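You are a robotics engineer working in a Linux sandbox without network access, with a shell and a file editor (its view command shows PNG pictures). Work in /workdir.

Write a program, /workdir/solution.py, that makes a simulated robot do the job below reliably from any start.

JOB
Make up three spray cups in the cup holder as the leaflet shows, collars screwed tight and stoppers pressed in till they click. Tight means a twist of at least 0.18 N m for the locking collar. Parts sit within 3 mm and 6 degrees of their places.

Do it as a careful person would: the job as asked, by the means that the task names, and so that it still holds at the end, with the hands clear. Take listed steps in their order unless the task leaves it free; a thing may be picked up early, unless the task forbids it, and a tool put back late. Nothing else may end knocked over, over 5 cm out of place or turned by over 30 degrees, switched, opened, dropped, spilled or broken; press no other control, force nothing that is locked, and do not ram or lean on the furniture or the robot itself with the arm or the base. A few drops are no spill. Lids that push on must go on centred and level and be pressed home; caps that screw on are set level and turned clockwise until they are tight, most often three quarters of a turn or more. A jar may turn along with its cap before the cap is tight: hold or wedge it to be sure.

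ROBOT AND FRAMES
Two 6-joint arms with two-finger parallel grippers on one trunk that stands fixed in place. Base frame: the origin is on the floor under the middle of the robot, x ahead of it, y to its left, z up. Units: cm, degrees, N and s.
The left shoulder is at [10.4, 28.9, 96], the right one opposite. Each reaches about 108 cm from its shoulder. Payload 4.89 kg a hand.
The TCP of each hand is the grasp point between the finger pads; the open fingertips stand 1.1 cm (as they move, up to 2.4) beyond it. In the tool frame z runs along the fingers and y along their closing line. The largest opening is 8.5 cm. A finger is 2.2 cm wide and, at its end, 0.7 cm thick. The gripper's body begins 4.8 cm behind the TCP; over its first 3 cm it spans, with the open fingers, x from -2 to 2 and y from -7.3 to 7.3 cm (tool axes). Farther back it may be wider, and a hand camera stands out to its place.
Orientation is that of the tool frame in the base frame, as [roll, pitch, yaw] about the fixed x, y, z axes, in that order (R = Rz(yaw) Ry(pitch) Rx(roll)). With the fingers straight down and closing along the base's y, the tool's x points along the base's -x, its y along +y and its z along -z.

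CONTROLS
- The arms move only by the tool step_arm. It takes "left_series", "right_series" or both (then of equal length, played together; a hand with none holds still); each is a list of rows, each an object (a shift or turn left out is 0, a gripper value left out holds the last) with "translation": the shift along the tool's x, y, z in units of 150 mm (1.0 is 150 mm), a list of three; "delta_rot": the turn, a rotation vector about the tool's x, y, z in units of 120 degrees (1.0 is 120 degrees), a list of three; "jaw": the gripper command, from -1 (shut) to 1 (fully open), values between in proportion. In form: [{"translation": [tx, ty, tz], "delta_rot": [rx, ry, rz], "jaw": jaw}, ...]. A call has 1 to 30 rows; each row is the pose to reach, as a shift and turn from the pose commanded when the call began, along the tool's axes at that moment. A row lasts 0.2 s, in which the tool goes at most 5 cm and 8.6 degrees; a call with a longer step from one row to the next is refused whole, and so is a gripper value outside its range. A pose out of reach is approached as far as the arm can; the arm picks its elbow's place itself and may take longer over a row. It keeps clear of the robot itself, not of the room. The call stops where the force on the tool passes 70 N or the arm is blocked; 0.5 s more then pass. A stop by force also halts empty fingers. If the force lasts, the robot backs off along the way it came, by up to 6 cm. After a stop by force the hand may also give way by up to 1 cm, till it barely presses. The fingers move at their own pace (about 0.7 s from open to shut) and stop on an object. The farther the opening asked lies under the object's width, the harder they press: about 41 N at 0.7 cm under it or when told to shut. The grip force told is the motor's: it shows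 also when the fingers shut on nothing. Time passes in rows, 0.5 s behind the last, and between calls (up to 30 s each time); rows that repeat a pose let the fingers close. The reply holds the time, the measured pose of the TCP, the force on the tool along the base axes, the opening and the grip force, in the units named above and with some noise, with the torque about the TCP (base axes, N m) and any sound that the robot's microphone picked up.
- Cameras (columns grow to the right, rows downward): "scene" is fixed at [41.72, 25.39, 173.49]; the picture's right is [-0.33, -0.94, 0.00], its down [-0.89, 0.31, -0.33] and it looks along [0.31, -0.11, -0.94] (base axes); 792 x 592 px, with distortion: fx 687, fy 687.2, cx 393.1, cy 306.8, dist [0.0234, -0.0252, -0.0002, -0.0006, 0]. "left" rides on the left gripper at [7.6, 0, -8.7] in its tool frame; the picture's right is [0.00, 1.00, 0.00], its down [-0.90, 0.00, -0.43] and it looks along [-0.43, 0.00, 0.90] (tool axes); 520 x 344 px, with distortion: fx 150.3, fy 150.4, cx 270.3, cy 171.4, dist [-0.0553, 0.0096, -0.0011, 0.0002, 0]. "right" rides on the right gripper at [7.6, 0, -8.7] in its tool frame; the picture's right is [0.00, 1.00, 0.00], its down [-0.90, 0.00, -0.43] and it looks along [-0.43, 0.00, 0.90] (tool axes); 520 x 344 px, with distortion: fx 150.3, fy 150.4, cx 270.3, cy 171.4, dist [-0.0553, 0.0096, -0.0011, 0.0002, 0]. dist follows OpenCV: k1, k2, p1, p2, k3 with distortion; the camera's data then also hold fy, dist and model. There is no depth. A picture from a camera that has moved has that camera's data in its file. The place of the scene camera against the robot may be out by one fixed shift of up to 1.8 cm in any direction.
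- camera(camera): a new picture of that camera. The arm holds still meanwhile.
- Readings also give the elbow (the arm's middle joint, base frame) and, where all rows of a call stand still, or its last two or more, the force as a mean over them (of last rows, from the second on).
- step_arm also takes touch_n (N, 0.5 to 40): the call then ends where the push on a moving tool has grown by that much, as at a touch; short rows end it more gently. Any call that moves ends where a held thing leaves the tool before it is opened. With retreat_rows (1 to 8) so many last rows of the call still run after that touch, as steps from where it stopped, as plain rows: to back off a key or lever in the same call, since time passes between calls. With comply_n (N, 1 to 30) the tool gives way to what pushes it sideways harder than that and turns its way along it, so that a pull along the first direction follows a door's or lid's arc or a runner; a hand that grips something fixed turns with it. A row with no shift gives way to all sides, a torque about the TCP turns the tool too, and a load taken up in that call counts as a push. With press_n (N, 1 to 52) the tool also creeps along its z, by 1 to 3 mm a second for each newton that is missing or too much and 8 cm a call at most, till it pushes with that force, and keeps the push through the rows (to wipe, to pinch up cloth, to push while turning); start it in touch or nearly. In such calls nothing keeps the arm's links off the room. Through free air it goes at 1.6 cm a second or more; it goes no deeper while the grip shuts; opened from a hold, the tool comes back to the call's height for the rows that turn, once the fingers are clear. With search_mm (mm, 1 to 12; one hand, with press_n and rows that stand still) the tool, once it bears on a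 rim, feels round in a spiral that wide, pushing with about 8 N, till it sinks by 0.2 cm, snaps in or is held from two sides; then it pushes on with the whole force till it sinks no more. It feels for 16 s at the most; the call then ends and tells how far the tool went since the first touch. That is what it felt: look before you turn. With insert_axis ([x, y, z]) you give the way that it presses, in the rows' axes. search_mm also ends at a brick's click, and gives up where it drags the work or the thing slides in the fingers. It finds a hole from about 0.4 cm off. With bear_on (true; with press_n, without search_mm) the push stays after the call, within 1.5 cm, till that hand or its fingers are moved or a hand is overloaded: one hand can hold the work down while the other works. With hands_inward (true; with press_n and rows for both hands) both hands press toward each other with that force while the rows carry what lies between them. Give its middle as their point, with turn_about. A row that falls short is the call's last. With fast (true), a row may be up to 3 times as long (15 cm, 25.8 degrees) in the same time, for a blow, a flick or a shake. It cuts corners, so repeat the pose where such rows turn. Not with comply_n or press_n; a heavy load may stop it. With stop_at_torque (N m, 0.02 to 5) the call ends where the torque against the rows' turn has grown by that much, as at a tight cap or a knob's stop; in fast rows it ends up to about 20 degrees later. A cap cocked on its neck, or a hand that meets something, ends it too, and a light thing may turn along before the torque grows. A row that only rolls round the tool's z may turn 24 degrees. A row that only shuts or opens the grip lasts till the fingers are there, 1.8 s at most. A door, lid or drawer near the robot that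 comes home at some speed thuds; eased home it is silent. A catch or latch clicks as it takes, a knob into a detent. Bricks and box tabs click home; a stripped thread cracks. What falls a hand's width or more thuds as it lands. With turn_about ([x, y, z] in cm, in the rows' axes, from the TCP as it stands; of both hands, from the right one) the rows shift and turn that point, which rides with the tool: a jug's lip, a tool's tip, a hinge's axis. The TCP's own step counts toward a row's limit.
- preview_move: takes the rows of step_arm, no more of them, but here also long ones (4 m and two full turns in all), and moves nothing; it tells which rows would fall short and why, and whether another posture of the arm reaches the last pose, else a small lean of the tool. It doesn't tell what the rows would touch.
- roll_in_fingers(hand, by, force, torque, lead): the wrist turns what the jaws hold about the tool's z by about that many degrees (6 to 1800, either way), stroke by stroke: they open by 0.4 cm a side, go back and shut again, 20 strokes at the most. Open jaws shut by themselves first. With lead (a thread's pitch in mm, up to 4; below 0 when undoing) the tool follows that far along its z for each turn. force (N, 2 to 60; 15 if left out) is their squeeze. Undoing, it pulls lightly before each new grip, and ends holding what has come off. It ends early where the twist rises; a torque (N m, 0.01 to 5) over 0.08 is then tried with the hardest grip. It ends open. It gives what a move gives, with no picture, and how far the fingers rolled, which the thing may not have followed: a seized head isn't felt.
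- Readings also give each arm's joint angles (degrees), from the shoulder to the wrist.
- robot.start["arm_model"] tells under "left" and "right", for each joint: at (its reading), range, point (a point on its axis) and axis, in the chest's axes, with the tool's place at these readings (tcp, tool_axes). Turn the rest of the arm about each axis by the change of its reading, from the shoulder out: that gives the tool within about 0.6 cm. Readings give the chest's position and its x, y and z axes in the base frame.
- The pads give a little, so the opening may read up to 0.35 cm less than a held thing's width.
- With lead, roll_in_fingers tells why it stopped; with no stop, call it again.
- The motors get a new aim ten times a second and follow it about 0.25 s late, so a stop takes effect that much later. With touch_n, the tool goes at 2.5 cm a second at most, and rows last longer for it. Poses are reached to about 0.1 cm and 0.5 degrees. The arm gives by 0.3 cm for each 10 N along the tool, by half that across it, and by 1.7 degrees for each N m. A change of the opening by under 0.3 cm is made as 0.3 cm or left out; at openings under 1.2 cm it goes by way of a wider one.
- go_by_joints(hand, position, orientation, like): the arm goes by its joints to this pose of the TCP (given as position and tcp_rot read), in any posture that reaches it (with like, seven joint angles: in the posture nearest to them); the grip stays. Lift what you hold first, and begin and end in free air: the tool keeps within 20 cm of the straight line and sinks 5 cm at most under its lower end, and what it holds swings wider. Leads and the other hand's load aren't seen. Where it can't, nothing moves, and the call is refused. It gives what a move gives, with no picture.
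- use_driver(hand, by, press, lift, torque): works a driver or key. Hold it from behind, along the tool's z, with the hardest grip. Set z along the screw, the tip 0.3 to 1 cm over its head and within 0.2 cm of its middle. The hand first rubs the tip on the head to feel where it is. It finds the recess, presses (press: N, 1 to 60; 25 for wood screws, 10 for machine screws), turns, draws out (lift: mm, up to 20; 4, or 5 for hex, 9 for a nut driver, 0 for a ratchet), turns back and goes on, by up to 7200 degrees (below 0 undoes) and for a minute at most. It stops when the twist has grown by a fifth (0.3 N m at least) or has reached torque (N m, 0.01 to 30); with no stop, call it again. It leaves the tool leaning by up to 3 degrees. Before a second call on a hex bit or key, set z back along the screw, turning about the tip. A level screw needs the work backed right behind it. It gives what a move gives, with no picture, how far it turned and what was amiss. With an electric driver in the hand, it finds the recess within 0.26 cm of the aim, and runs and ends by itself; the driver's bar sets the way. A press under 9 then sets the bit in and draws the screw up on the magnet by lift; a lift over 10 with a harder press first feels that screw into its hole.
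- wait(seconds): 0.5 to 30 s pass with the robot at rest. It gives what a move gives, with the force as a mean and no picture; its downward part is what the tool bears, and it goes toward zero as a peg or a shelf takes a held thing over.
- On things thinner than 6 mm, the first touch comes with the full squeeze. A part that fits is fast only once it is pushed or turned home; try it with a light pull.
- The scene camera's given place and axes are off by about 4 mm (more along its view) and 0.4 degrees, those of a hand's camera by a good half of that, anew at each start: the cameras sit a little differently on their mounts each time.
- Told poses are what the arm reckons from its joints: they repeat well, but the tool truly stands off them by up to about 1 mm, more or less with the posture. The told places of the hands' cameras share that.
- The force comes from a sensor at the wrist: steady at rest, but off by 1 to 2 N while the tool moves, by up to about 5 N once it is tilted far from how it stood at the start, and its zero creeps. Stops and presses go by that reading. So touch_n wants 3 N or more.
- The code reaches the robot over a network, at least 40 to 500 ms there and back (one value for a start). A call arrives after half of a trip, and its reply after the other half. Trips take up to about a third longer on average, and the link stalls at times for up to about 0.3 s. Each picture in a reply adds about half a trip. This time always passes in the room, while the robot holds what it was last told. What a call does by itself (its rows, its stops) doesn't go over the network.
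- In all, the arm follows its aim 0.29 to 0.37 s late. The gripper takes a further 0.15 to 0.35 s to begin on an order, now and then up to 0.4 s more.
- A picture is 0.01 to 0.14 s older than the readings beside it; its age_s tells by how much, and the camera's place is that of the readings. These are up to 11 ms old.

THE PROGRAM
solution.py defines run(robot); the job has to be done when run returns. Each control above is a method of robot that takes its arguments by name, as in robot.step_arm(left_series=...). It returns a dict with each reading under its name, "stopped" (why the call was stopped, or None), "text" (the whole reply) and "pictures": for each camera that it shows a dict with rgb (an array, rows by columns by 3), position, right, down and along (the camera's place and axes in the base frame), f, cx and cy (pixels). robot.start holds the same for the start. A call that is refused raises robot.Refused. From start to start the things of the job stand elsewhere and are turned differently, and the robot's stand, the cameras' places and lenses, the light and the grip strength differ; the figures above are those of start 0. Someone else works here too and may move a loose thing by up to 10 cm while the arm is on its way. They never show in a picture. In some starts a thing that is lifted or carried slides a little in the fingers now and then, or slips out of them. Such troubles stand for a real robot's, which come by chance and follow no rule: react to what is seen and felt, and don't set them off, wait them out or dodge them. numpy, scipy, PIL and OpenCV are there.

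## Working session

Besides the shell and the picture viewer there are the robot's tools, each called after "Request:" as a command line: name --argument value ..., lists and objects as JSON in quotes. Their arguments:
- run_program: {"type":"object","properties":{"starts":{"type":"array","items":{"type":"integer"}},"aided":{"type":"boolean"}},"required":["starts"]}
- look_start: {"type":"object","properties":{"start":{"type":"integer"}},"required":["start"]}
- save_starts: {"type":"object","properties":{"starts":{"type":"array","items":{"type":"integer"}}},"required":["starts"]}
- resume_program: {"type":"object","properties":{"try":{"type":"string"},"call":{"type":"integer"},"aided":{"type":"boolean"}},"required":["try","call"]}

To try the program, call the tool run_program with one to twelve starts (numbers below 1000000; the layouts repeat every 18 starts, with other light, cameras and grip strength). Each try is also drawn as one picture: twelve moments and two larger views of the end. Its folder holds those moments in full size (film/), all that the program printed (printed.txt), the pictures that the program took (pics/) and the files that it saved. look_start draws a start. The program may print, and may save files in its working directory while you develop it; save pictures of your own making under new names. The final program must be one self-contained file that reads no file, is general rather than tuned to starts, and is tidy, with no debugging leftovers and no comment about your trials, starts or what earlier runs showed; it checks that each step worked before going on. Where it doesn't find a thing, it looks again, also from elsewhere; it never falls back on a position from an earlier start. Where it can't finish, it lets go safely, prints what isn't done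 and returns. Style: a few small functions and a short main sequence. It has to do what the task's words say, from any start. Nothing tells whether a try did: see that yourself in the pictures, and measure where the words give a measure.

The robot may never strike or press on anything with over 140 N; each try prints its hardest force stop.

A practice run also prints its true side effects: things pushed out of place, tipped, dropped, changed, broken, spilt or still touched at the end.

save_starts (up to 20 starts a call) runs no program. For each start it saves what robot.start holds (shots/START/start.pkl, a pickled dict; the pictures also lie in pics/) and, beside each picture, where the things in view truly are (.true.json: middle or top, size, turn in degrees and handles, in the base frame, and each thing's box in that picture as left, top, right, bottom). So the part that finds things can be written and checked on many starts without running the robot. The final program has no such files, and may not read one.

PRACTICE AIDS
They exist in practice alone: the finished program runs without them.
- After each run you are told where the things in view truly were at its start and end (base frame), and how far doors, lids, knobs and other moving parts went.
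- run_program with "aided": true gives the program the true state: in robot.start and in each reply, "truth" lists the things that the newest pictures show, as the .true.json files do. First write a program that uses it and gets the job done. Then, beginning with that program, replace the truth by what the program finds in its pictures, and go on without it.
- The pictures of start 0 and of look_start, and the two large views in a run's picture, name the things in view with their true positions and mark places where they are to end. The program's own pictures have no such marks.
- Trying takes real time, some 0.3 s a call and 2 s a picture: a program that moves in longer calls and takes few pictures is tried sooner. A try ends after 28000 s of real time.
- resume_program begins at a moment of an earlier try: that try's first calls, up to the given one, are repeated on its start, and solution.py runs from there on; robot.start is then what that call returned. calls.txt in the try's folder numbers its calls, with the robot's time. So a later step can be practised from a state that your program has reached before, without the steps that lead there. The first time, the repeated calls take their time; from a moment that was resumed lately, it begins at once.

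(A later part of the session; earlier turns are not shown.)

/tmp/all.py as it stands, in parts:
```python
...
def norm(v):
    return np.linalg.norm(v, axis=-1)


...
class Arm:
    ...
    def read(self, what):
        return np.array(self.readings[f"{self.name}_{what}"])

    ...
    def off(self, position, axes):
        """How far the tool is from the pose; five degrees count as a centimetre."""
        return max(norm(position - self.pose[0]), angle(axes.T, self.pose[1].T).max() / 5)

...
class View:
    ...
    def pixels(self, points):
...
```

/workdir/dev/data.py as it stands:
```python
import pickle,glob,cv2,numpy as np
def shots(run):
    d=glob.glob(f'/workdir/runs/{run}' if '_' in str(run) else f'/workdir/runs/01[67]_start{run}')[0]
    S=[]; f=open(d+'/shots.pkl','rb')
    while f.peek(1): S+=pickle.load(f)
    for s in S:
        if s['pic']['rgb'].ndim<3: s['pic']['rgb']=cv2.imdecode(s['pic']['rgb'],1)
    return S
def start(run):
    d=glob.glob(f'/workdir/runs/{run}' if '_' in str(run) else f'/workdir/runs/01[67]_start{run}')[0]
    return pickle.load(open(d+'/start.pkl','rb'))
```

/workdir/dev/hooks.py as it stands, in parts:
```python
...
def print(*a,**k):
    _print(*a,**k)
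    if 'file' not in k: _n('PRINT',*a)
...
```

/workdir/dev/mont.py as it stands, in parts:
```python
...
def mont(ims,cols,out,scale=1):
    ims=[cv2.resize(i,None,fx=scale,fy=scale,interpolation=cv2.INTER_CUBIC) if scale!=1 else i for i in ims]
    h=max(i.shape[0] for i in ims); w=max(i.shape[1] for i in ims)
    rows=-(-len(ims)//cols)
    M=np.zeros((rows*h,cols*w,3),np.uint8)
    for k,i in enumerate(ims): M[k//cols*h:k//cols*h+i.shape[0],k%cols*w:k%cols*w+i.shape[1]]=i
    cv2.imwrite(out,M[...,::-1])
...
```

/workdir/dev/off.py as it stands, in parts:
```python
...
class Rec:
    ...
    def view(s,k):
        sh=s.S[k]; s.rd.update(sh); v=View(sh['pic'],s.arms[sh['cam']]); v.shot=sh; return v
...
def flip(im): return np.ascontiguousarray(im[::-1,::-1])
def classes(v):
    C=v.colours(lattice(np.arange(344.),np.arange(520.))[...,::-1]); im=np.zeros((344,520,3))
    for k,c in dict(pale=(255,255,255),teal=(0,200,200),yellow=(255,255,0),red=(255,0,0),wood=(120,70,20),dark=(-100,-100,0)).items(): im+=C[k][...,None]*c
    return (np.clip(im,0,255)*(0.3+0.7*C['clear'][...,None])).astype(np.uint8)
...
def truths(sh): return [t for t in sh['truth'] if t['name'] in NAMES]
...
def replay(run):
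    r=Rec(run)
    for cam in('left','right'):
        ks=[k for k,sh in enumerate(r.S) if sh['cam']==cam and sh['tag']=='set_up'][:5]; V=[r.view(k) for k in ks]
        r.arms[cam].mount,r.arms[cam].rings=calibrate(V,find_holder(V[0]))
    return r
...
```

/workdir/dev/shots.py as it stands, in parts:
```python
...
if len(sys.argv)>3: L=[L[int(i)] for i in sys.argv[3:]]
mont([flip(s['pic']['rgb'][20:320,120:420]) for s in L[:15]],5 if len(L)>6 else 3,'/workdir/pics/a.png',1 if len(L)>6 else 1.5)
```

View /workdir/runs/029_start314/film.png

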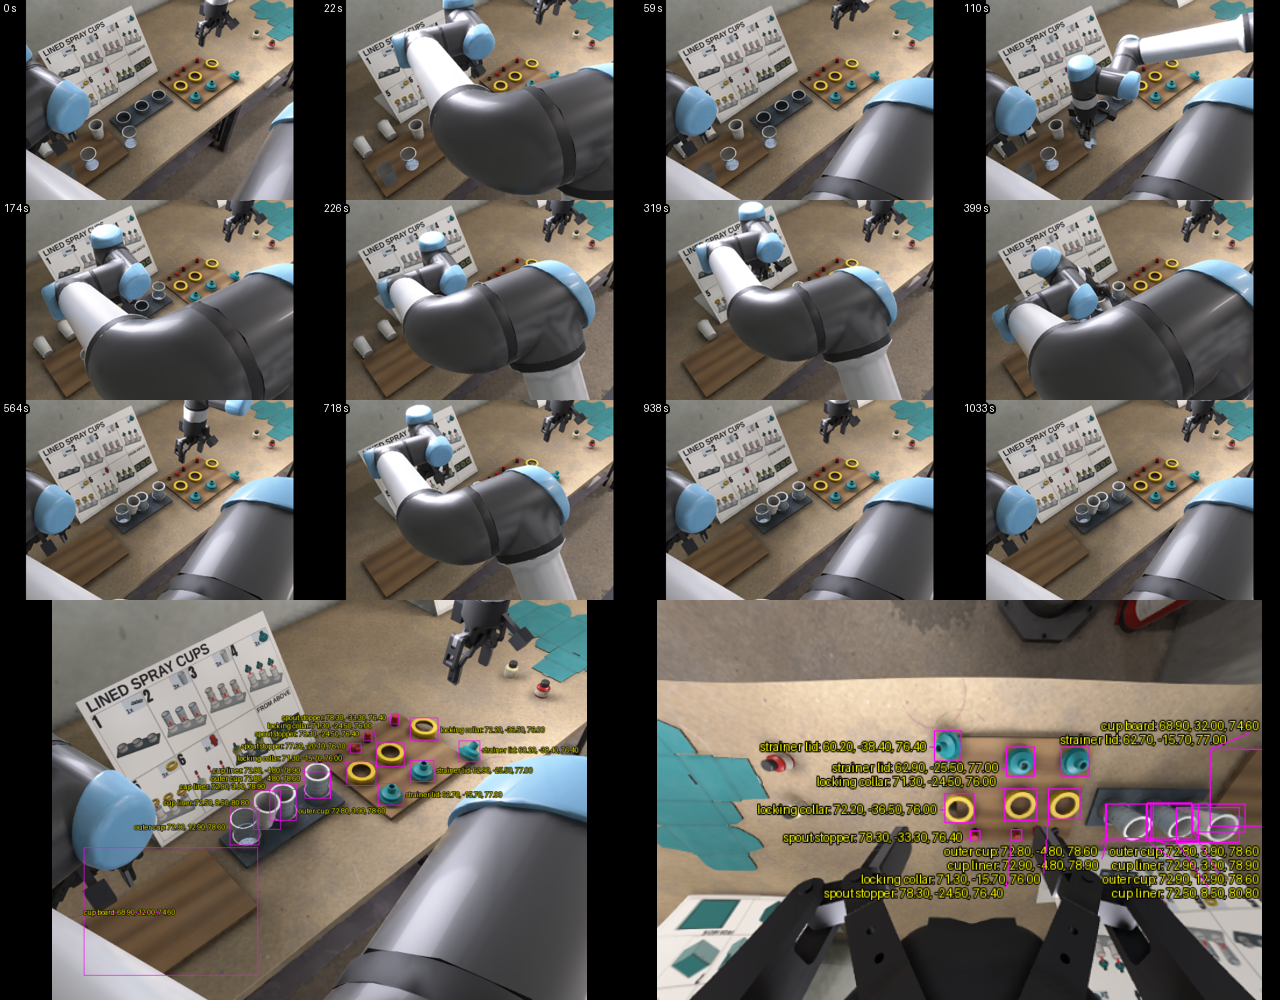

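```bash
cd /workdir && grep -E "^#" runs/029_start314/log.txt | sed -n '22,48p' | cut -c1-170; cat > /tmp/v3.py <<'E'
exec(open('/workdir/dev/off.py').read())
S=shots('029_start314')
for k,sh in enumerate(S):
    if 140<sh['n']<262: print(sh['n'],sh['tag'],[(t['centre'],t['tilt']) for t in truths(sh) if t['name']=='cup liner'])
E
python /tmp/v3.py
```

```text
# t235 c118 sight left 2 1 [-0.02 -0.03] 0.3 err [-0.05 -0.05  0.  ] tilt 0/0
# t238 c120 sight left 0 1 [-0.01  0.12] 0.37 err [-0.02  0.    0.  ] tilt 0/0
# t238 c120 PLAN liner [73.02 23.83 78.6 ] 0 left lean 0 h 6 tw 180 cost 0.1 | tilt 0 roll -3 -> [72.78 -4.8  78.9 ] tilt 0 roll 14 
# t243 c123 approach True 0.72 err [-0.07 -0.05  0.04] tilt 0/0
# t251 c127 picked 0.03 7.1
# t258 c133 load err [-0.13 -0.05  0.05] tilt 0/1
# t269 c135 lowered short -0.25 F [ 0.1 -0.3  0.3] 
# t278 c140 sight left 0 2 [0.1  0.12] 0.89 err [-0.01  0.    0.  ] tilt 0/0
# t278 c140 PLAN liner [81.25 41.22 76.06] 84 left lean 84 h 3.8 tw 0 cost 4.4 | tilt 0 roll 8 -> [62.37  3.93 76.17] tilt 0 roll 157 STAGE
# t293 c148 approach True 0.63 err [ 0.08 -0.07  0.02] tilt 84/84
# t301 c152 picked 0.15 10.6
# t306 c154 PRINT liner 2: stopped in row 15 (left hand): the held thing left the tool; the commanded pose is now the measured one
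# t344 c181 FOUND cup:0 liner:2 lid:3 collar:3 stopper:3 sock 1 minmatch 0.45
# t372 c184 sight left 1 1 [-0.03  0.02] 0.39 err [0. 0. 0.] tilt 0/0
# t372 c184 PLAN liner [74.45 19.45 76.88] 75 left lean 30 h 6 tw 0 cost 3.8 | tilt 45 roll -54 -> [72.8  3.9 78.9] tilt 30 roll 67 
# t385 c190 approach True 0.45 err [-0.05 -0.08 -0.08] tilt 75/75
# t393 c194 picked 0.03 6.7
# t402 c200 load err [ 0.03  0.05 -0.1 ] tilt 0/0
# t412 c202 lowered short -0.19 F [ 0.2 -0.2  0.2] 
# t420 c207 sight left 1 2 [0.02 0.05] 0.93 err [-0.05 -0.07  0.  ] tilt 0/0
# t420 c207 PLAN liner [82.33 31.31 76.07] 84 left lean 84 h 3.8 tw 0 cost 4.5 | tilt 0 roll 3 -> [62.37 11.93 76.17] tilt 0 roll 164 STAGE
# t434 c215 approach True 0.51 err [ 0.05 -0.05  0.03] tilt 84/84
# t442 c219 picked 0.13 11.7
# t453 c223 PRINT liner 3: stopped in row 2 (left hand): the held thing left the tool; the commanded pose is now the measured one
# t486 c248 FOUND cup:0 liner:0 lid:3 collar:3 stopper:3 sock 1 minmatch 0.52
# t521 c270 FOUND cup:0 liner:0 lid:3 collar:3 stopper:3 sock 5 minmatch 0.74
# t521 c270 UNSEEN cup liner [-0.37  4.57 80.8 ] 13
144 approach [([81.1, 41.3, 76.1], 84), ([82.2, 31.4, 76.1], 84), ([72.9, -4.8, 78.9], 0)]
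148 approach [([81.1, 41.3, 76.1], 84), ([82.2, 31.4, 76.1], 84), ([72.9, -4.8, 78.9], 0)]
159 sight [([74.5, 19.6, 77.2], 75), ([82.2, 31.4, 76.1], 84), ([72.9, -4.8, 78.9], 0)]
161 sight [([74.5, 19.6, 77.2], 75), ([82.2, 31.4, 76.1], 84), ([72.9, -4.8, 78.9], 0)]
164 survey [([74.5, 19.6, 77.2], 75), ([82.2, 31.4, 76.1], 84), ([72.9, -4.8, 78.9], 0)]
166 survey [([74.5, 19.6, 77.2], 75), ([82.2, 31.4, 76.1], 84), ([72.9, -4.8, 78.9], 0)]
168 survey [([74.5, 19.6, 77.2], 75), ([82.2, 31.4, 76.1], 84), ([72.9, -4.8, 78.9], 0)]
170 survey [([74.5, 19.6, 77.2], 75), ([82.2, 31.4, 76.1], 84), ([72.9, -4.8, 78.9], 0)]
174 survey [([74.5, 19.6, 77.2], 75), ([82.2, 31.4, 76.1], 84), ([72.9, -4.8, 78.9], 0)]
176 survey [([74.5, 19.6, 77.2], 75), ([82.2, 31.4, 76.1], 84), ([72.9, -4.8, 78.9], 0)]
178 survey [([74.5, 19.6, 77.2], 75), ([82.2, 31.4, 76.1], 84), ([72.9, -4.8, 78.9], 0)]
180 survey [([74.5, 19.6, 77.2], 75), ([82.2, 31.4, 76.1], 84), ([72.9, -4.8, 78.9], 0)]
184 sight [([74.5, 19.6, 77.2], 75), ([82.2, 31.4, 76.1], 84), ([72.9, -4.8, 78.9], 0)]
186 approach [([74.5, 19.6, 77.2], 75), ([82.2, 31.4, 76.1], 84), ([72.9, -4.8, 78.9], 0)]
190 approach [([74.5, 19.6, 77.2], 75), ([82.2, 31.4, 76.1], 84), ([72.9, -4.8, 78.9], 0)]
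200 lower [([72.7, 3.9, 87.0], 0), ([82.2, 31.4, 76.1], 84), ([72.9, -4.8, 78.9], 0)]
207 sight [([72.9, 4.0, 78.9], 0), ([82.2, 31.4, 76.1], 84), ([72.9, -4.8, 78.9], 0)]
211 approach [([72.9, 4.0, 78.9], 0), ([82.2, 31.4, 76.1], 84), ([72.9, -4.8, 78.9], 0)]
215 approach [([72.9, 4.0, 78.9], 0), ([82.2, 31.4, 76.1], 84), ([72.9, -4.8, 78.9], 0)]
229 sight [([72.9, 3.9, 78.9], 0), ([72.5, 8.5, 80.8], 13), ([72.9, -4.8, 78.9], 0)]
232 survey [([72.9, 3.9, 78.9], 0), ([72.5, 8.5, 80.8], 13), ([72.9, -4.8, 78.9], 0)]
234 survey [([72.9, 3.9, 78.9], 0), ([72.5, 8.5, 80.8], 13), ([72.9, -4.8, 78.9], 0)]
236 survey [([72.9, 3.9, 78.9], 0), ([72.5, 8.5, 80.8], 13), ([72.9, -4.8, 78.9], 0)]
238 survey [([72.9, 3.9, 78.9], 0), ([72.5, 8.5, 80.8], 13), ([72.9, -4.8, 78.9], 0)]
241 survey [([72.9, 3.9, 78.9], 0), ([72.5, 8.5, 80.8], 13), ([72.9, -4.8, 78.9], 0)]
243 survey [([72.9, 3.9, 78.9], 0), ([72.5, 8.5, 80.8], 13), ([72.9, -4.8, 78.9], 0)]
245 survey [([72.9, 3.9, 78.9], 0), ([72.5, 8.5, 80.8], 13), ([72.9, -4.8, 78.9], 0)]
247 survey [([72.9, 3.9, 78.9], 0), ([72.5, 8.5, 80.8], 13), ([72.9, -4.8, 78.9], 0)]
250 survey [([72.9, 3.9, 78.9], 0), ([72.5, 8.5, 80.8], 13), ([72.9, -4.8, 78.9], 0)]
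252 survey [([72.9, 3.9, 78.9], 0), ([72.5, 8.5, 80.8], 13), ([72.9, -4.8, 78.9], 0)]
254 survey [([72.9, 3.9, 78.9], 0), ([72.5, 8.5, 80.8], 13), ([72.9, -4.8, 78.9], 0)]
256 survey [([72.9, 3.9, 78.9], 0), ([72.5, 8.5, 80.8], 13), ([72.9, -4.8, 78.9], 0)]
258 survey [([72.9, 3.9, 78.9], 0), ([72.5, 8.5, 80.8], 13), ([72.9, -4.8, 78.9], 0)]
261 survey [([72.9, 3.9, 78.9], 0), ([72.5, 8.5, 80.8], 13), ([72.9, -4.8, 78.9], 0)]
```

```bash
cd /workdir && cat > dev/slips.py <<'E'
import glob,re,sys,numpy as np
n=0
for f in sorted(glob.glob(f'runs/{sys.argv[1]}_start*/log.txt')):
    L=open(f).read().split('\n')
    if any('DROP' in l for l in L): continue
    n+=1
    for i,l in enumerate(L):
        if l.startswith('#') or 'left the tool' not in l: continue
        plan=[x for x in L[:i] if 'PLAN' in x][-1]; nxt=([x for x in L[i:] if re.search('PLAN|STRAY|UNSEEN|ADOPT',x)] or [''])[0]
        m=re.search(r'PLAN (\w+) .*?\] (\d+) (\w+) lean (\S+) h (\S+)',plan); pos=re.search(r'\[(.*?)\]',l)[1]
        hold=[x for x in L[:i] if re.search(r' o \S+ \S+',x)][-1]; since=len([x for x in L[L.index(plan):i] if 'lowered' in x])
        print(f[5:-8],m[1],'lean',m[4],'at',pos,'rows',l.split()[4],'touch' if 'touch_n' in l else '',re.search(r'row \d+',l)[0],'grip',re.search(r' o (\S+ \S+)',hold)[1],'lowerings',since,'|',re.sub(r'# t\d+ c\d+ ','',nxt)[:48],'FAIL' if any('ot finished' in x or 'Stopped:' in x for x in L) else '')
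print(n,'runs')
E
python dev/slips.py '0[12]*'
```

```text
Traceback (most recent call last):
  File "/workdir/dev/slips.py", line 9, in <module>
    plan=[x for x in L[:i] if 'PLAN' in x][-1]; nxt=([x for x in L[i:] if re.search('PLAN|STRAY|UNSEEN|ADOPT',x)] or [''])[0]
         ~~~~~~~~~~~~~~~~~~~~~~~~~~~~~~~~~^^^^
IndexError: list index out of range
```

```bash
cd /workdir && sed -i "s/if any('DROP' in l for l in L): continue/if any('DROP' in l for l in L) or not any('PLAN' in l for l in L): continue/" dev/slips.py && python dev/slips.py '0[12]*'
```

```text
Traceback (most recent call last):
  File "/workdir/dev/slips.py", line 12, in <module>
    print(f[5:-8],m[1],'lean',m[4],'at',pos,'rows',l.split()[4],'touch' if 'touch_n' in l else '',re.search(r'row \d+',l)[0],'grip',re.search(r' o (\S+ \S+)',hold)[1],'lowerings',since,'|',re.sub(r'# t\d+ c\d+ ','',nxt)[:48],'FAIL' if any('ot finished' in x or 'Stopped:' in x for x in L) else '')
                  ~^^^
TypeError: 'NoneType' object is not subscriptable
```

```bash
cd /workdir && python dev/slips.py '02*'
```

```text
020_start52 cup lean 0 at 73.07, 24.1, 91.52 rows 9  row 5 grip 4.89 23.6 lowerings 0 | PLAN cup [68.04 24.39 78.86] 0 left lean 0 h 6 t FAIL
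020_start60 cup lean 0 at 73.57, 31.0, 91.41 rows 2  row 2 grip 4.97 18.3 lowerings 0 | PLAN cup [73.64 31.06 78.91] 0 left lean 0 h 6 t FAIL
020_start60 cup lean 0 at 75.49, 19.52, 91.53 rows 9  row 4 grip 4.97 17.2 lowerings 0 | PLAN cup [68.68 26.79 77.51] 87 left lean 30 h 6 FAIL
020_start60 cup lean 30 at 78.19, 4.75, 86.67 rows 2  row 2 grip 4.88 17.9 lowerings 0 | PLAN cup [70.67 48.49 76.26] 87 left lean 105 h  FAIL
020_start61 cup lean 0 at 72.37, 0.7, 91.58 rows 11  row 11 grip 4.92 25.2 lowerings 0 | PLAN cup [69.59 35.72 78.83] 0 left lean 0 h 6 t 
020_start65 liner lean 30 at 73.72, 8.54, 89.16 rows 30 touch row 16 grip 4.4 8.2 lowerings 0 |  FAIL
020_start66 lid lean 0 at 70.56, -40.1, 81.37 rows 3  row 3 grip 1.73 34.1 lowerings 0 | PLAN lid [ 70.36 -39.23  76.35] 22 right lean 0  
022_start115 liner lean 0 at 75.3, 26.37, 83.26 rows 4  row 4 grip 5.89 0.0 lowerings 0 | PLAN liner [74.15 18.35 78.59] 0 left lean 0 h 6 
022_start115 liner lean 0 at 74.14, 18.45, 83.33 rows 4  row 4 grip 5.92 0.0 lowerings 0 | PLAN liner [74.15 18.38 78.6 ] 1 left lean 0 h 6 
022_start115 liner lean 0 at 74.11, 18.45, 83.33 rows 4  row 4 grip 5.89 0.1 lowerings 0 | PLAN liner [75.3  26.41 78.65] 0 left lean 0 h 6 
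022_start121 cup lean 105 at 56.62, 7.06, 87.04 rows 17  row 17 grip 4.72 22.7 lowerings 0 | UNSEEN locking collar [ -1.38 -40.19  76.  ] 0 
027_start119 liner lean 30 at 73.6, 8.44, 89.71 rows 30 touch row 11 grip 4.4 9.2 lowerings 0 | ADOPTED [2, 2, 1] [2, 2, 2] 
027_start234 lid lean 15 at 68.72, -28.67, 88.46 rows 2  row 2 grip 1.6 22.6 lowerings 0 | PLAN lid [ 66.04 -26.91  75.87] 0 right lean 15  
028_start119 liner lean 0 at 65.37, 12.03, 91.53 rows 6  row 6 grip 4.44 10.4 lowerings 0 | PLAN liner [57.53 -1.63 76.05] 84 right lean 30  
029_start310 stopper lean 45 at 71.24, -10.52, 89.27 rows 3  row 3 grip 1.37 31.6 lowerings 11 | STRAY spout stopper [ 5.66  2.09 74.9 ] err [-0. FAIL
029_start314 liner lean 84 at 66.2, 18.37, 87.09 rows 15  row 15 grip 3.75 10.8 lowerings 0 | PLAN liner [74.45 19.45 76.88] 75 left lean 30 h FAIL
029_start314 liner lean 84 at 61.87, 11.96, 79.48 rows 2 touch row 2 grip 3.73 11.7 lowerings 0 | UNSEEN cup liner [-0.37  4.57 80.8 ] 13 FAIL
029_start324 stopper lean 99 at 71.85, 0.9, 79.35 rows 2 touch row 2 grip 2.57 36.5 lowerings 0 | PLAN stopper [64.74  8.3  74.98] 99 right lean 9 
57 runs
```

```bash
cd /workdir && cat > /tmp/v3.py <<'E'
exec(open('/workdir/dev/off.py').read())
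ims=[]
r=replay('029_start314')
for k,sh in enumerate(r.S):
    if 228<sh['n']<272:
        v=r.view(k); u=v.pixels(np.array([72.5,6.5,79])).round().astype(int)
        if not (0<u[0]<520 and 0<u[1]<344) or norm(v.position-[72.5,8.5,80.8])>36: continue
        col=[]
        for im in (v.lens['rgb'],classes(v)):
            im=np.pad(im,((75,75),(75,75),(0,0)))[u[1]:u[1]+150,u[0]:u[0]+150]
            col.append(cv2.resize(flip(im),None,fx=2,fy=2,interpolation=cv2.INTER_CUBIC))
        ims.append(np.vstack(col)); print(sh['n'],v.position)
mont(ims[:12],6,'pics/a.png')
E
python /tmp/v3.py
```

```text
229 [73.07 12.43 96.03]
232 [ 59.49  22.8  104.37]
238 [ 70.53  22.54 104.33]
241 [ 59.5  -14.93 104.58]
247 [ 70.55 -14.87 104.57]
254 [ 66.5   31.88 104.3 ]
256 [ 67.63   9.66 104.38]
258 [ 53.52   7.67 104.32]
267 [ 67.51  -1.83 104.46]
269 [ 53.54   0.06 104.54]
```

View /workdir/pics/a.png

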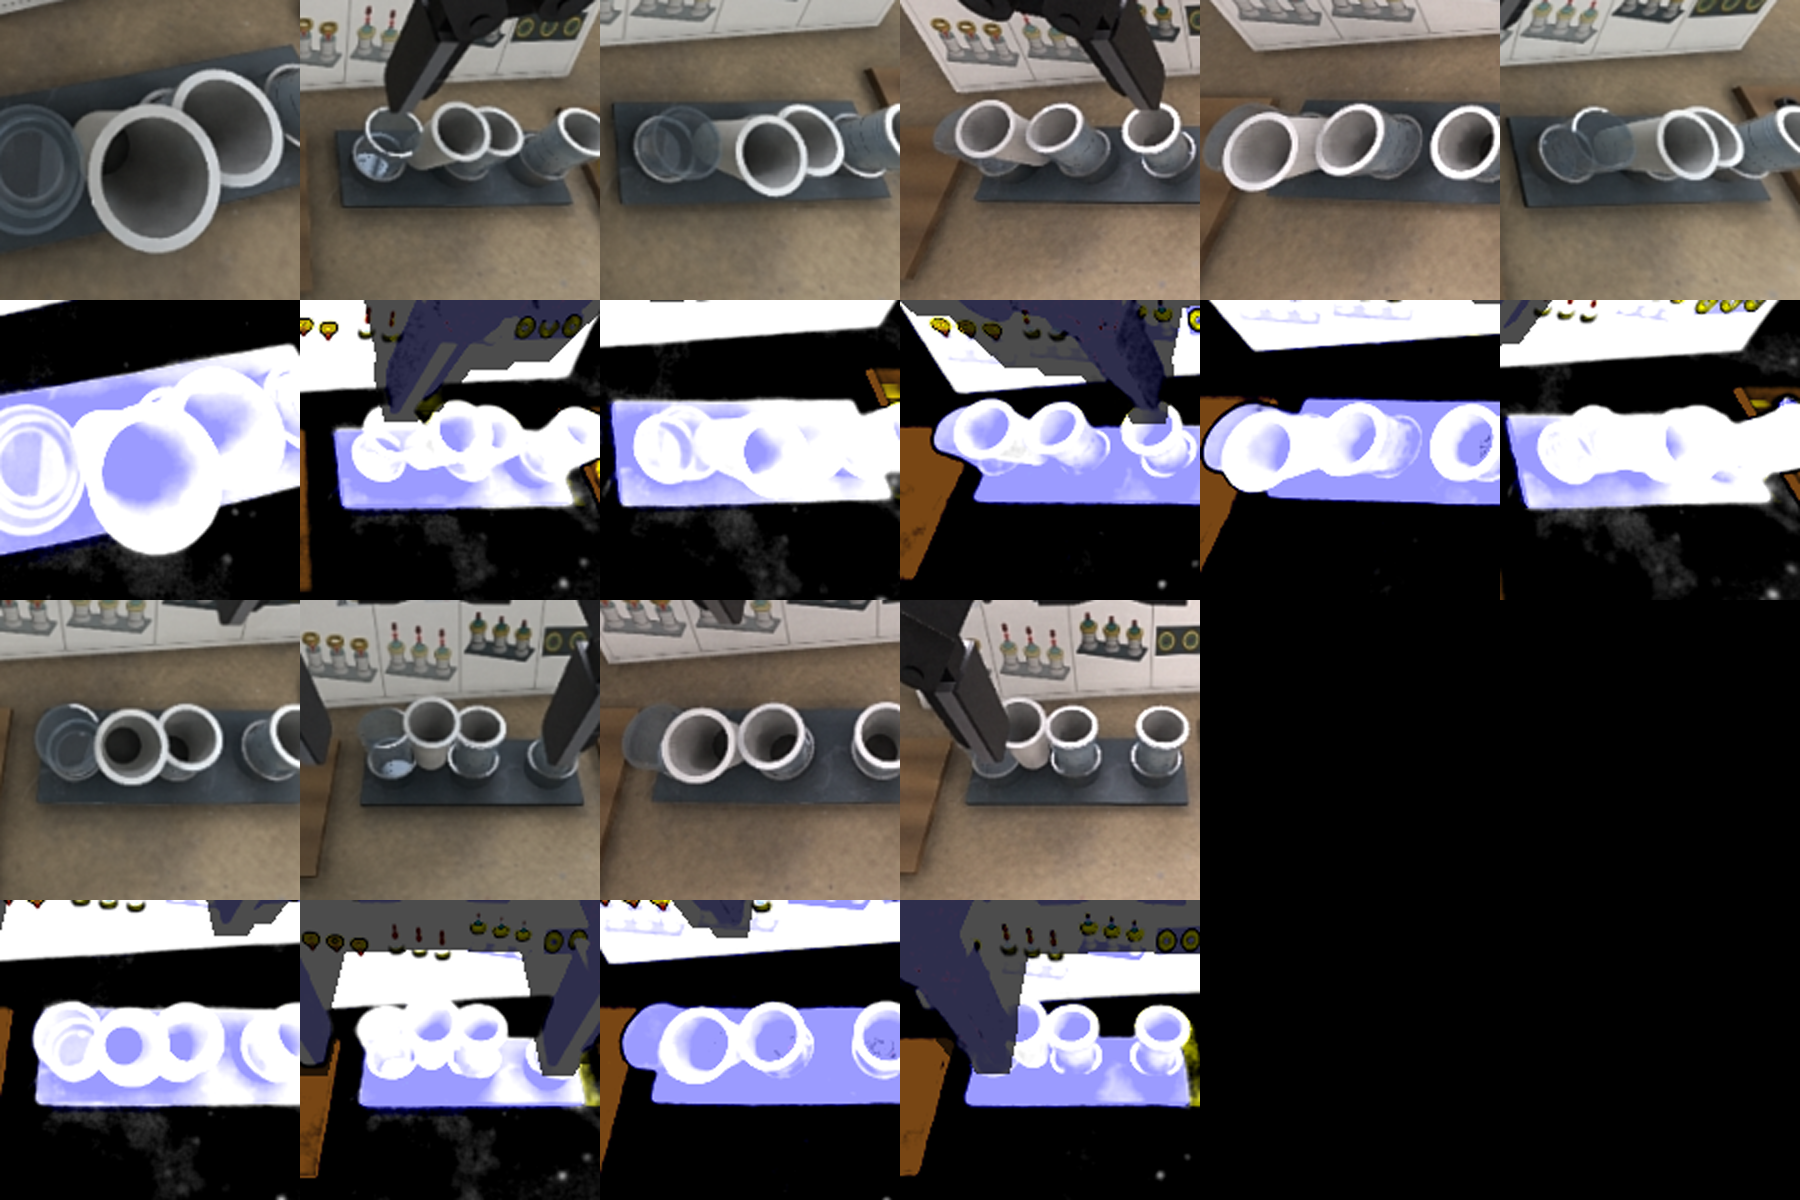

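```bash
cd /workdir && ls && wc -l src/*.py && ls runs | tail -30
```

```text
dev
pics
runs
shots
solution.py
src
src_v1
src_v2
src_v3
src_v4
src_v5
start0
tab.py
   89 src/a_base.py
  127 src/b_arm.py
  153 src/c_view.py
  225 src/d_part.py
  138 src/e_map.py
  172 src/f_plan.py
  332 src/g_job.py
 1236 total
027_start251
027_start265
027_start266
027_start270
027_start272
027_start7
028_start119
028_start251
028_start266
028_start270
028_start272
028_start301
028_start302
028_start303
028_start304
028_start305
028_start306
028_start307
029_start272
029_start306
029_start309
029_start310
029_start311
029_start312
029_start313
029_start314
029_start315
029_start316
029_start318
029_start324
```

```bash
cd /workdir && cat src/a_base.py src/b_arm.py src/c_view.py
```

```text
"""Makes up three lined spray cups in the holder: cups, liners, lids, collars, stoppers.

Lengths are in cm, angles in degrees, forces in N; poses are in the robot's base frame.
"""
import contextlib
import itertools
from collections import Counter
from dataclasses import dataclass, replace

import cv2
import numpy as np
from scipy import ndimage, optimize, stats
from scipy.spatial.transform import Rotation

UP = np.array([0.0, 0.0, 1.0])
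DOWN = np.diag([-1.0, 1.0, -1.0])
BENCH, BOARD, PLATE, RING = 74.0, 75.2, 75.0, 77.25
RING_PITCH, RING_RADII = 8.8, (2.58, 2.13, 3.03)


class Trouble(Exception):
    """A step did not work."""


class Misplaced(Trouble):
    """The top part of a stack does not sit as it should."""


def norm(v):
    return np.linalg.norm(v, axis=-1)


def unit(v):
    return v / np.maximum(norm(v), 1e-9)[..., None]


def turn(vector):
    """The rotation matrix of a rotation vector in degrees."""
    return Rotation.from_rotvec(vector, degrees=True).as_matrix()


def angle(a, b):
    return np.degrees(np.arccos(np.clip(np.sum(a * b, -1), -1, 1)))


def heading(degrees):
    a = np.radians(degrees)
    return np.stack([np.cos(a), np.sin(a), 0 * a], -1)


SPOKES = heading(np.arange(0, 360, 10))


def frame(axis):
    """Axes (as columns) whose third is the given one and whose second is level."""
    x, y, z = axis
    cos, sin = np.array([x + 1e-7, y]) / np.hypot(x + 1e-7, y)
    return np.array([[cos * z, -sin, x], [sin * z, cos, y], [-cos * x - sin * y, 0, z]])


def swing(start, end):
    """The shortest rotation that takes one direction to another."""
    return turn(angle(start, end) * unit(np.cross(start, end)))


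def lattice(*axes):
    return np.stack(np.meshgrid(*axes, indexing="ij"), -1)


def ramp(values, low, high):
    return np.clip((values - low) / (high - low), 0, 1)


def tip_length(opening):
    """How far the fingertips stand beyond the TCP."""
    return 5.7 * np.sqrt(1 - ((opening / 2 - 0.57) / 5.7) ** 2) - 3.26


def finger_boxes(opening):
    """The fingers and their links as boxes (x, y and z ranges) in the tool frame."""
    gap, tip = opening / 2, tip_length(opening)
    half = [((-1.1, 1.1), (gap, gap + 0.75), (tip - 0.7, tip)),
            ((-1.1, 1.1), (gap, gap + 1.35), (tip - 3.7, tip - 0.7)),
            ((-1.4, 1.4), (gap, gap + 3.1), (tip - 5.7, tip - 3.5)),
            ((-2.0, 2.0), (max(gap - 1.5, 0), gap + 1.5), (tip - 5.7, tip - 3.8)),
            ((-2.0, 2.0), (0, min(gap + 4.5, 7.3)), (-9.0, max(tip - 5.7, -4.8)))]
    return half + [(x, (-y[1], -y[0]), z) for x, y, z in half]


# ---------------------------------------------------------------- the arms

class Arm:
    """One arm: its kinematics and its moves."""

    def __init__(self, robot, name, readings):
        self.robot, self.name, self.readings = robot, name, readings
        self.side = 1 if name == "left" else -1
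        self.base = np.add(robot.start["arm_model"][name]["point"][0], readings["chest position"])
        self.mount, self.bench_tone, self.rings = np.zeros(6), None, None
        self.load, self.errand, self.snaps = None, None, 0

    def read(self, what):
        return np.array(self.readings[f"{self.name}_{what}"])

    @property
    def pose(self):
        return self.read("position"), Rotation.from_euler("xyz", self.read("tcp_rot"), degrees=True).as_matrix()

    @property
    def opening(self):
        return float(self.read("opening"))

    @property
    def holds(self):
        return self.read("finger_force") > 4

    def wrist(self, position, along):
        """The forearm's end and the direction of the link after it, for tool places and directions."""
        centre = position - 24.2 * along - self.base
        radius = np.maximum(np.hypot(centre[..., 0], centre[..., 1]), 14)
        plane = np.degrees(np.arctan2(centre[..., 1], centre[..., 0]) + self.side * np.arcsin(13.35 / radius))
        normal = heading(plane + 90)
        link = unit(np.cross(along, normal))
        return self.base + centre - 10 * link + self.side * 13.35 * normal, link

    def stretch(self, position, along):
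        return np.linalg.norm(self.wrist(position, along)[0] - self.base, axis=-1)

    def roll(self, position, axes):
        """The angle of the last joint, counted about the tool's z."""
        link = self.wrist(position, axes[..., 2])[1]
        return np.degrees(np.arctan2(np.sum(axes[..., 1] * link, -1), -np.sum(axes[..., 0] * link, -1)))

    def reaches(self, position, axes):
        along = axes[..., 2]
        return ((self.stretch(position, along) < 80) & (angle(along, -UP) < 61) & (abs(self.roll(position, axes)) < 169)
                & (self.wrist(position, along)[0][..., 0] > 24))

    def drawn_in(self, position, axes):
        """The pose, moved toward the arm's base as far as is needed to reach it."""
        while self.stretch(position, axes[:, 2]) > 80:
            position = position + 0.5 * unit(self.base - position) * [1, 1, 0]
        return position, axes

    def off(self, position, axes):
        """How far the tool is from the pose; five degrees count as a centimetre."""
        return max(norm(position - self.pose[0]), angle(axes.T, self.pose[1].T).max() / 5)

    def axes_at(self, position, along, roll):
        link = self.wrist(position, along)[1]
        return np.stack([-link, np.cross(link, along), along], -1) @ turn([0, 0, roll])

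    def path(self, start, end, pace):
        """Poses on a straight line, with the last joint kept inside its range."""
        rolls = self.roll(*start), self.roll(*end)
        tilt = angle(start[1][:, 2], end[1][:, 2])
        sweep = np.hypot(rolls[1] - rolls[0], tilt)
        count = int(max(np.linalg.norm(end[0] - start[0]) / pace, sweep / 7.5)) + 1
        while True:
            poses = [start]
            for s in np.arange(1, count + 1) / count:
                position = start[0] + s * (end[0] - start[0])
                along = unit(start[1][:, 2] + s * (end[1][:, 2] - start[1][:, 2]))
                poses.append((position, self.axes_at(position, along, rolls[0] + s * (rolls[1] - rolls[0]))))
            axes = Rotation.from_matrix([pose[1] for pose in poses])
            if np.degrees((axes[:-1].inv() * axes[1:]).magnitude()).max() < 8.2:
                return poses[1:]
            count += 1

    def step(self, rows, **options):
        self.readings.update(self.robot.step_arm(**{f"{self.name}_series": rows}, **options))
        self.snaps += "snap" in self.readings["text"]
        return self.readings["stopped"]

    def move(self, position, axes, opening=None, pace=4.7, **options):
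        """Goes straight to the pose; returns why it stopped early, if it did."""
        poses = [self.pose, *self.path(self.pose, (position, axes), pace)]
        jaw = {} if opening is None else {"jaw": min(opening / 4.25 - 1, 1.0)}
        while len(poses) > 1:
            (origin, start), rows = poses[0], []
            for position, axes in poses[1:31]:
                rotation = Rotation.from_matrix(start.T @ axes).as_rotvec(degrees=True)
                if np.linalg.norm(rotation) > 170:
                    break
                rows.append({"translation": ((position - origin) @ start / 15).tolist(),
                             "delta_rot": (rotation / 120).tolist(), **jaw})
            if self.step(rows, **options):
                return self.readings["stopped"]
            poses = poses[len(rows):]

    def over(self, goal, height, axes):
        """The tool's pose, near these axes, that holds the load so high above its goal."""
        axes = swing(axes @ self.load.axis, goal.axis) @ axes
        return goal.foot + height * UP - axes @ self.load.foot, axes

    def look(self):
        return View(self.robot.camera(camera=self.name)["pictures"][self.name], self)

    def shift(self, offset, **options):
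        position, axes = self.pose
        return self.move(position + offset, axes, **options)

    def grip(self, opening):
        for _ in range(3):
            if not self.step([{"jaw": min(opening / 4.25 - 1, 1.0)}] * 4):
                break

    def spin(self, degrees, pace=23, **options):
        count = int(np.ceil(abs(degrees) / pace))
        return self.step([{"delta_rot": [0, 0, degrees * (i + 1) / count / 120]} for i in range(count)], **options)

    def roll_to(self, roll):
        if abs(roll - self.roll(*self.pose)) > 2:
            self.spin(roll - self.roll(*self.pose))


# ---------------------------------------------------------------- pictures

def tones(rgb):
    """Blueness, greenness and brightness, as logarithms."""
    return np.log(rgb + 4) @ np.array([[-1, 0, 1], [-1 / 2, 1, -1 / 2], [1 / 3, 1 / 3, 1 / 3]], np.float32).T


def pick_out(image, pixels):
    """The image's values at the pixels, which need not be whole."""
    places = np.zeros((pixels.size // 512 + 1, 256, 2), np.float32)
    places.reshape(-1)[:pixels.size] = pixels.reshape(-1)
    values = cv2.remap(image, places, None, cv2.INTER_LINEAR, borderMode=cv2.BORDER_REPLICATE)
    return values.reshape(places.size // 2, -1)[:pixels.size // 2].reshape(pixels.shape[:-1] + image.shape[2:])


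class View:
    """A picture of a hand camera; its colours are told relative to the bench's."""

    def __init__(self, picture, arm):
        self.lens = picture
        self.told = np.array(picture["position"]), np.array([picture[k] for k in ("right", "down", "along")])
        self.remount(arm.mount)
        rgb = cv2.GaussianBlur(picture["rgb"].astype(np.float32), (0, 0), 0.6)
        self.image = np.dstack([rgb, self.beside_hand(arm)])
        self.streaks = cv2.morphologyEx(rgb[..., 1], cv2.MORPH_TOPHAT, np.ones((21, 21)))
        if arm.bench_tone is None:
            arm.bench_tone = self.commonest_tone()
        self.bench_tone = arm.bench_tone

    def remount(self, mount):
        position, axes = self.told
        self.position, self.axes = position + mount[:3] @ axes, turn(mount[3:]) @ axes

    def pixels(self, points):
        local = (points - self.position) @ self.axes.T
        depth = np.maximum(local[..., 2], 0.05)
        x, y = local[..., 0] / depth, local[..., 1] / depth
        k1, k2, p1, p2, k3 = self.lens["dist"]
        r2 = np.minimum(x * x + y * y, 5.0)
        scale = 1 + r2 * (k1 + r2 * (k2 + r2 * k3)) + 2 * (p1 * np.clip(y, -3, 3) + p2 * np.clip(x, -3, 3))
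        return np.stack([(x * scale + p2 * r2) * self.lens["f"] + self.lens["cx"],
                         (y * scale + p1 * r2) * self.lens["fy"] + self.lens["cy"]], -1)

    def sample(self, pixels):
        """The red, green and blue at the pixels, and whether these are clear of the hand."""
        values = pick_out(self.image, pixels)
        return values[..., :3], values[..., 3]

    def clear(self, pixels):
        return self.sample(pixels)[1] > 0.9

    def commonest_tone(self):
        rgb, clear = self.sample(self.pixels(lattice(np.arange(60, 85.0), self.position[1] + np.arange(-40, 40.0), [BENCH])))
        seen = tones(rgb[clear > 0.9])
        return np.median(seen[abs(seen[:, 0] - np.median(seen[:, 0])) < 0.05], 0)

    def colours(self, pixels):
        """How much of each colour of the job the pixels show, and how bright they are."""
        rgb, clear = self.sample(pixels)
        blue, green, bright = np.moveaxis(tones(rgb) - self.bench_tone, -1, 0)
        plain = ramp(abs(green + 0.01), 0.16, 0.1)
        pale, teal = ramp(blue, 0.03, 0.22) * plain, ramp(blue, 0.2, 0.8) * ramp(green, 0.03, 0.15)
        yellow, red = ramp(green, 0.04, 0.2) * ramp(blue, 0.3, 0.1), ramp(green, -0.06, -0.3)
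        black = ramp(bright, -0.7, -1.1) * ramp(blue, -0.1, 0.1) * plain
        streak = pick_out(self.streaks, pixels)
        washed = np.maximum(ramp(rgb[..., :2].min(-1), 238, 250), ramp(green, 0.03, 0.08) * ramp(blue, 0.3, 0.2))
        glare = np.maximum(washed * ramp(streak, 28, 48), ramp(streak, 45, 85) * ramp(blue, 0.2, 0.12) * ramp(bright, -0.35, -0.15))
        return {"pale": pale, "teal": teal, "yellow": np.maximum(yellow, glare), "red": red, "glare": glare,
                "dark": ramp(blue, -0.2, -0.05) * ramp(bright, -0.2, -0.6) * plain,
                "wood": ramp(blue, -0.08, -0.22) * plain, "plate": ramp(blue, 0.28, 0.38) * plain,
                "ground": 1 - np.max([pale, teal, yellow, red, black], 0), "blue": blue, "bright": bright, "clear": clear}

    def profiles(self, pixels, colour):
        """How much of the colour the pixels show, and a linear measure of it for placing edges finely."""
        colours, (cast, tint, _) = self.colours(pixels), self.bench_tone
        red, green, blue = np.moveaxis((self.sample(pixels)[0] + 4) / np.exp([0, cast / 2 + tint, cast]), -1, 0)
        measures = {"pale": blue - red, "teal": blue + green - 2 * red, "red": red + blue - 2 * green, "dark": -red,
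                    "yellow": np.maximum(2 * green - red - blue, 60 * colours["glare"])}
        return colours[colour] - (0.6 * colours["wood"] if colour == "pale" else 0), measures[colour]

    def beside_hand(self, arm):
        """1 where the picture shows the room, 0 on the hand and on the border."""
        position, axes = arm.pose
        mask = np.zeros(self.lens["rgb"].shape[:2], np.uint8)
        for box in finger_boxes(arm.opening):
            corners = self.pixels(position + lattice(*box).reshape(-1, 3) @ axes.T)
            cv2.fillConvexPoly(mask, cv2.convexHull(corners.round().astype(np.int32)), 1)
        mask[[0, -1]] = mask[:, [0, -1]] = 1
        return 1 - cv2.dilate(mask, np.ones((7, 7), np.uint8)).astype(np.float32)


def votes(views, points, screens=()):
    """For each colour, how many of the views show it at the points, other than on the screening parts."""
    counts = Counter()
    for view in views:
        colours = view.colours(view.pixels(points))
        clear = colours["clear"] * ~np.any([part.hides(view.position, points) for part in screens], 0)
        counts.update({name: share * clear for name, share in colours.items()})
    return counts


def ring_scores(view, centres, radii):
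    """How much brighter a level ring of the first radius is than those of the others, and how much of it shows."""
    rings = [view.sample(view.pixels(centres[..., None, :] + radius * SPOKES)) for radius in radii]
    shown = np.min([clear for _, clear in rings], 0)
    ridge, *beside = (tones(rgb)[..., 2] for rgb, _ in rings)
    rise = np.sum((ridge - np.mean(beside, 0)) * shown, -1)
    return rise / np.maximum(shown.sum(-1), 12), shown.mean(-1)


def find_ring(view, guess, radii=RING_RADII, least=0.15):
    """The centre of the bright ring near the guess, or None."""
    for step in (0.1, 0.03, 0.01):
        offsets = step * np.arange(-7, 8)
        centres = guess + lattice(offsets, offsets, [0]).reshape(-1, 3)
        scores, shown = ring_scores(view, centres, radii)
        guess = centres[scores.argmax()]
    return guess if scores.max() > least and shown[scores.argmax()] > 0.75 else None


def find_holder(view):
    """The centres of the holder's three rings, from right to left, or None."""
    centres = lattice(np.arange(45, 100, 0.4), np.arange(-30, 40, 0.4), [RING])[:, :, 0]
    plate = ndimage.uniform_filter(votes([view], centres)["plate"], 18)
    scores = np.zeros_like(plate)
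    scores[plate > 0.4] = ring_scores(view, centres[plate > 0.4], RING_RADII)[0]
    best, rings = 0.1, None
    for way in RING_PITCH * heading(np.arange(60, 121, 2)):
        row = np.min([ndimage.shift(scores, i * way[:2] / 0.4, order=1) for i in (-1, 0, 1)], 0)
        if row.max() > best:
            best, rings = row.max(), centres.reshape(-1, 3)[row.argmax()] + np.outer([-1, 0, 1], way)
    return rings


def calibrate(views, rings):
    """The camera's offset on its mount, and the rings' centres, that fit all views best."""
    sightings = [(view, i, find_ring(view, ring)) for view in views for i, ring in enumerate(rings)]
    sightings = [(view, i, view.pixels(centre)) for view, i, centre in sightings if centre is not None]
    if len(sightings) < 6:
        raise Trouble("the holder's rings are not seen well")

    def misfit(values):
        for view in views:
            view.remount(values[:6])
        centres = rings + np.pad(values[6:].reshape(3, 2), ((0, 0), (0, 1)))
        errors = [view.pixels(centres[i]) - pixel for view, i, pixel in sightings]
        return np.concatenate([*errors, values[:6], np.diff(centres, 2, axis=0)[0] * 20,
                               [20 * (norm(centres[2] - centres[0]) - 2 * RING_PITCH)]])

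    values = optimize.least_squares(misfit, np.zeros(12), loss="soft_l1", f_scale=0.4).x
    return values[:6], rings + np.pad(values[6:].reshape(3, 2), ((0, 0), (0, 1)))
```

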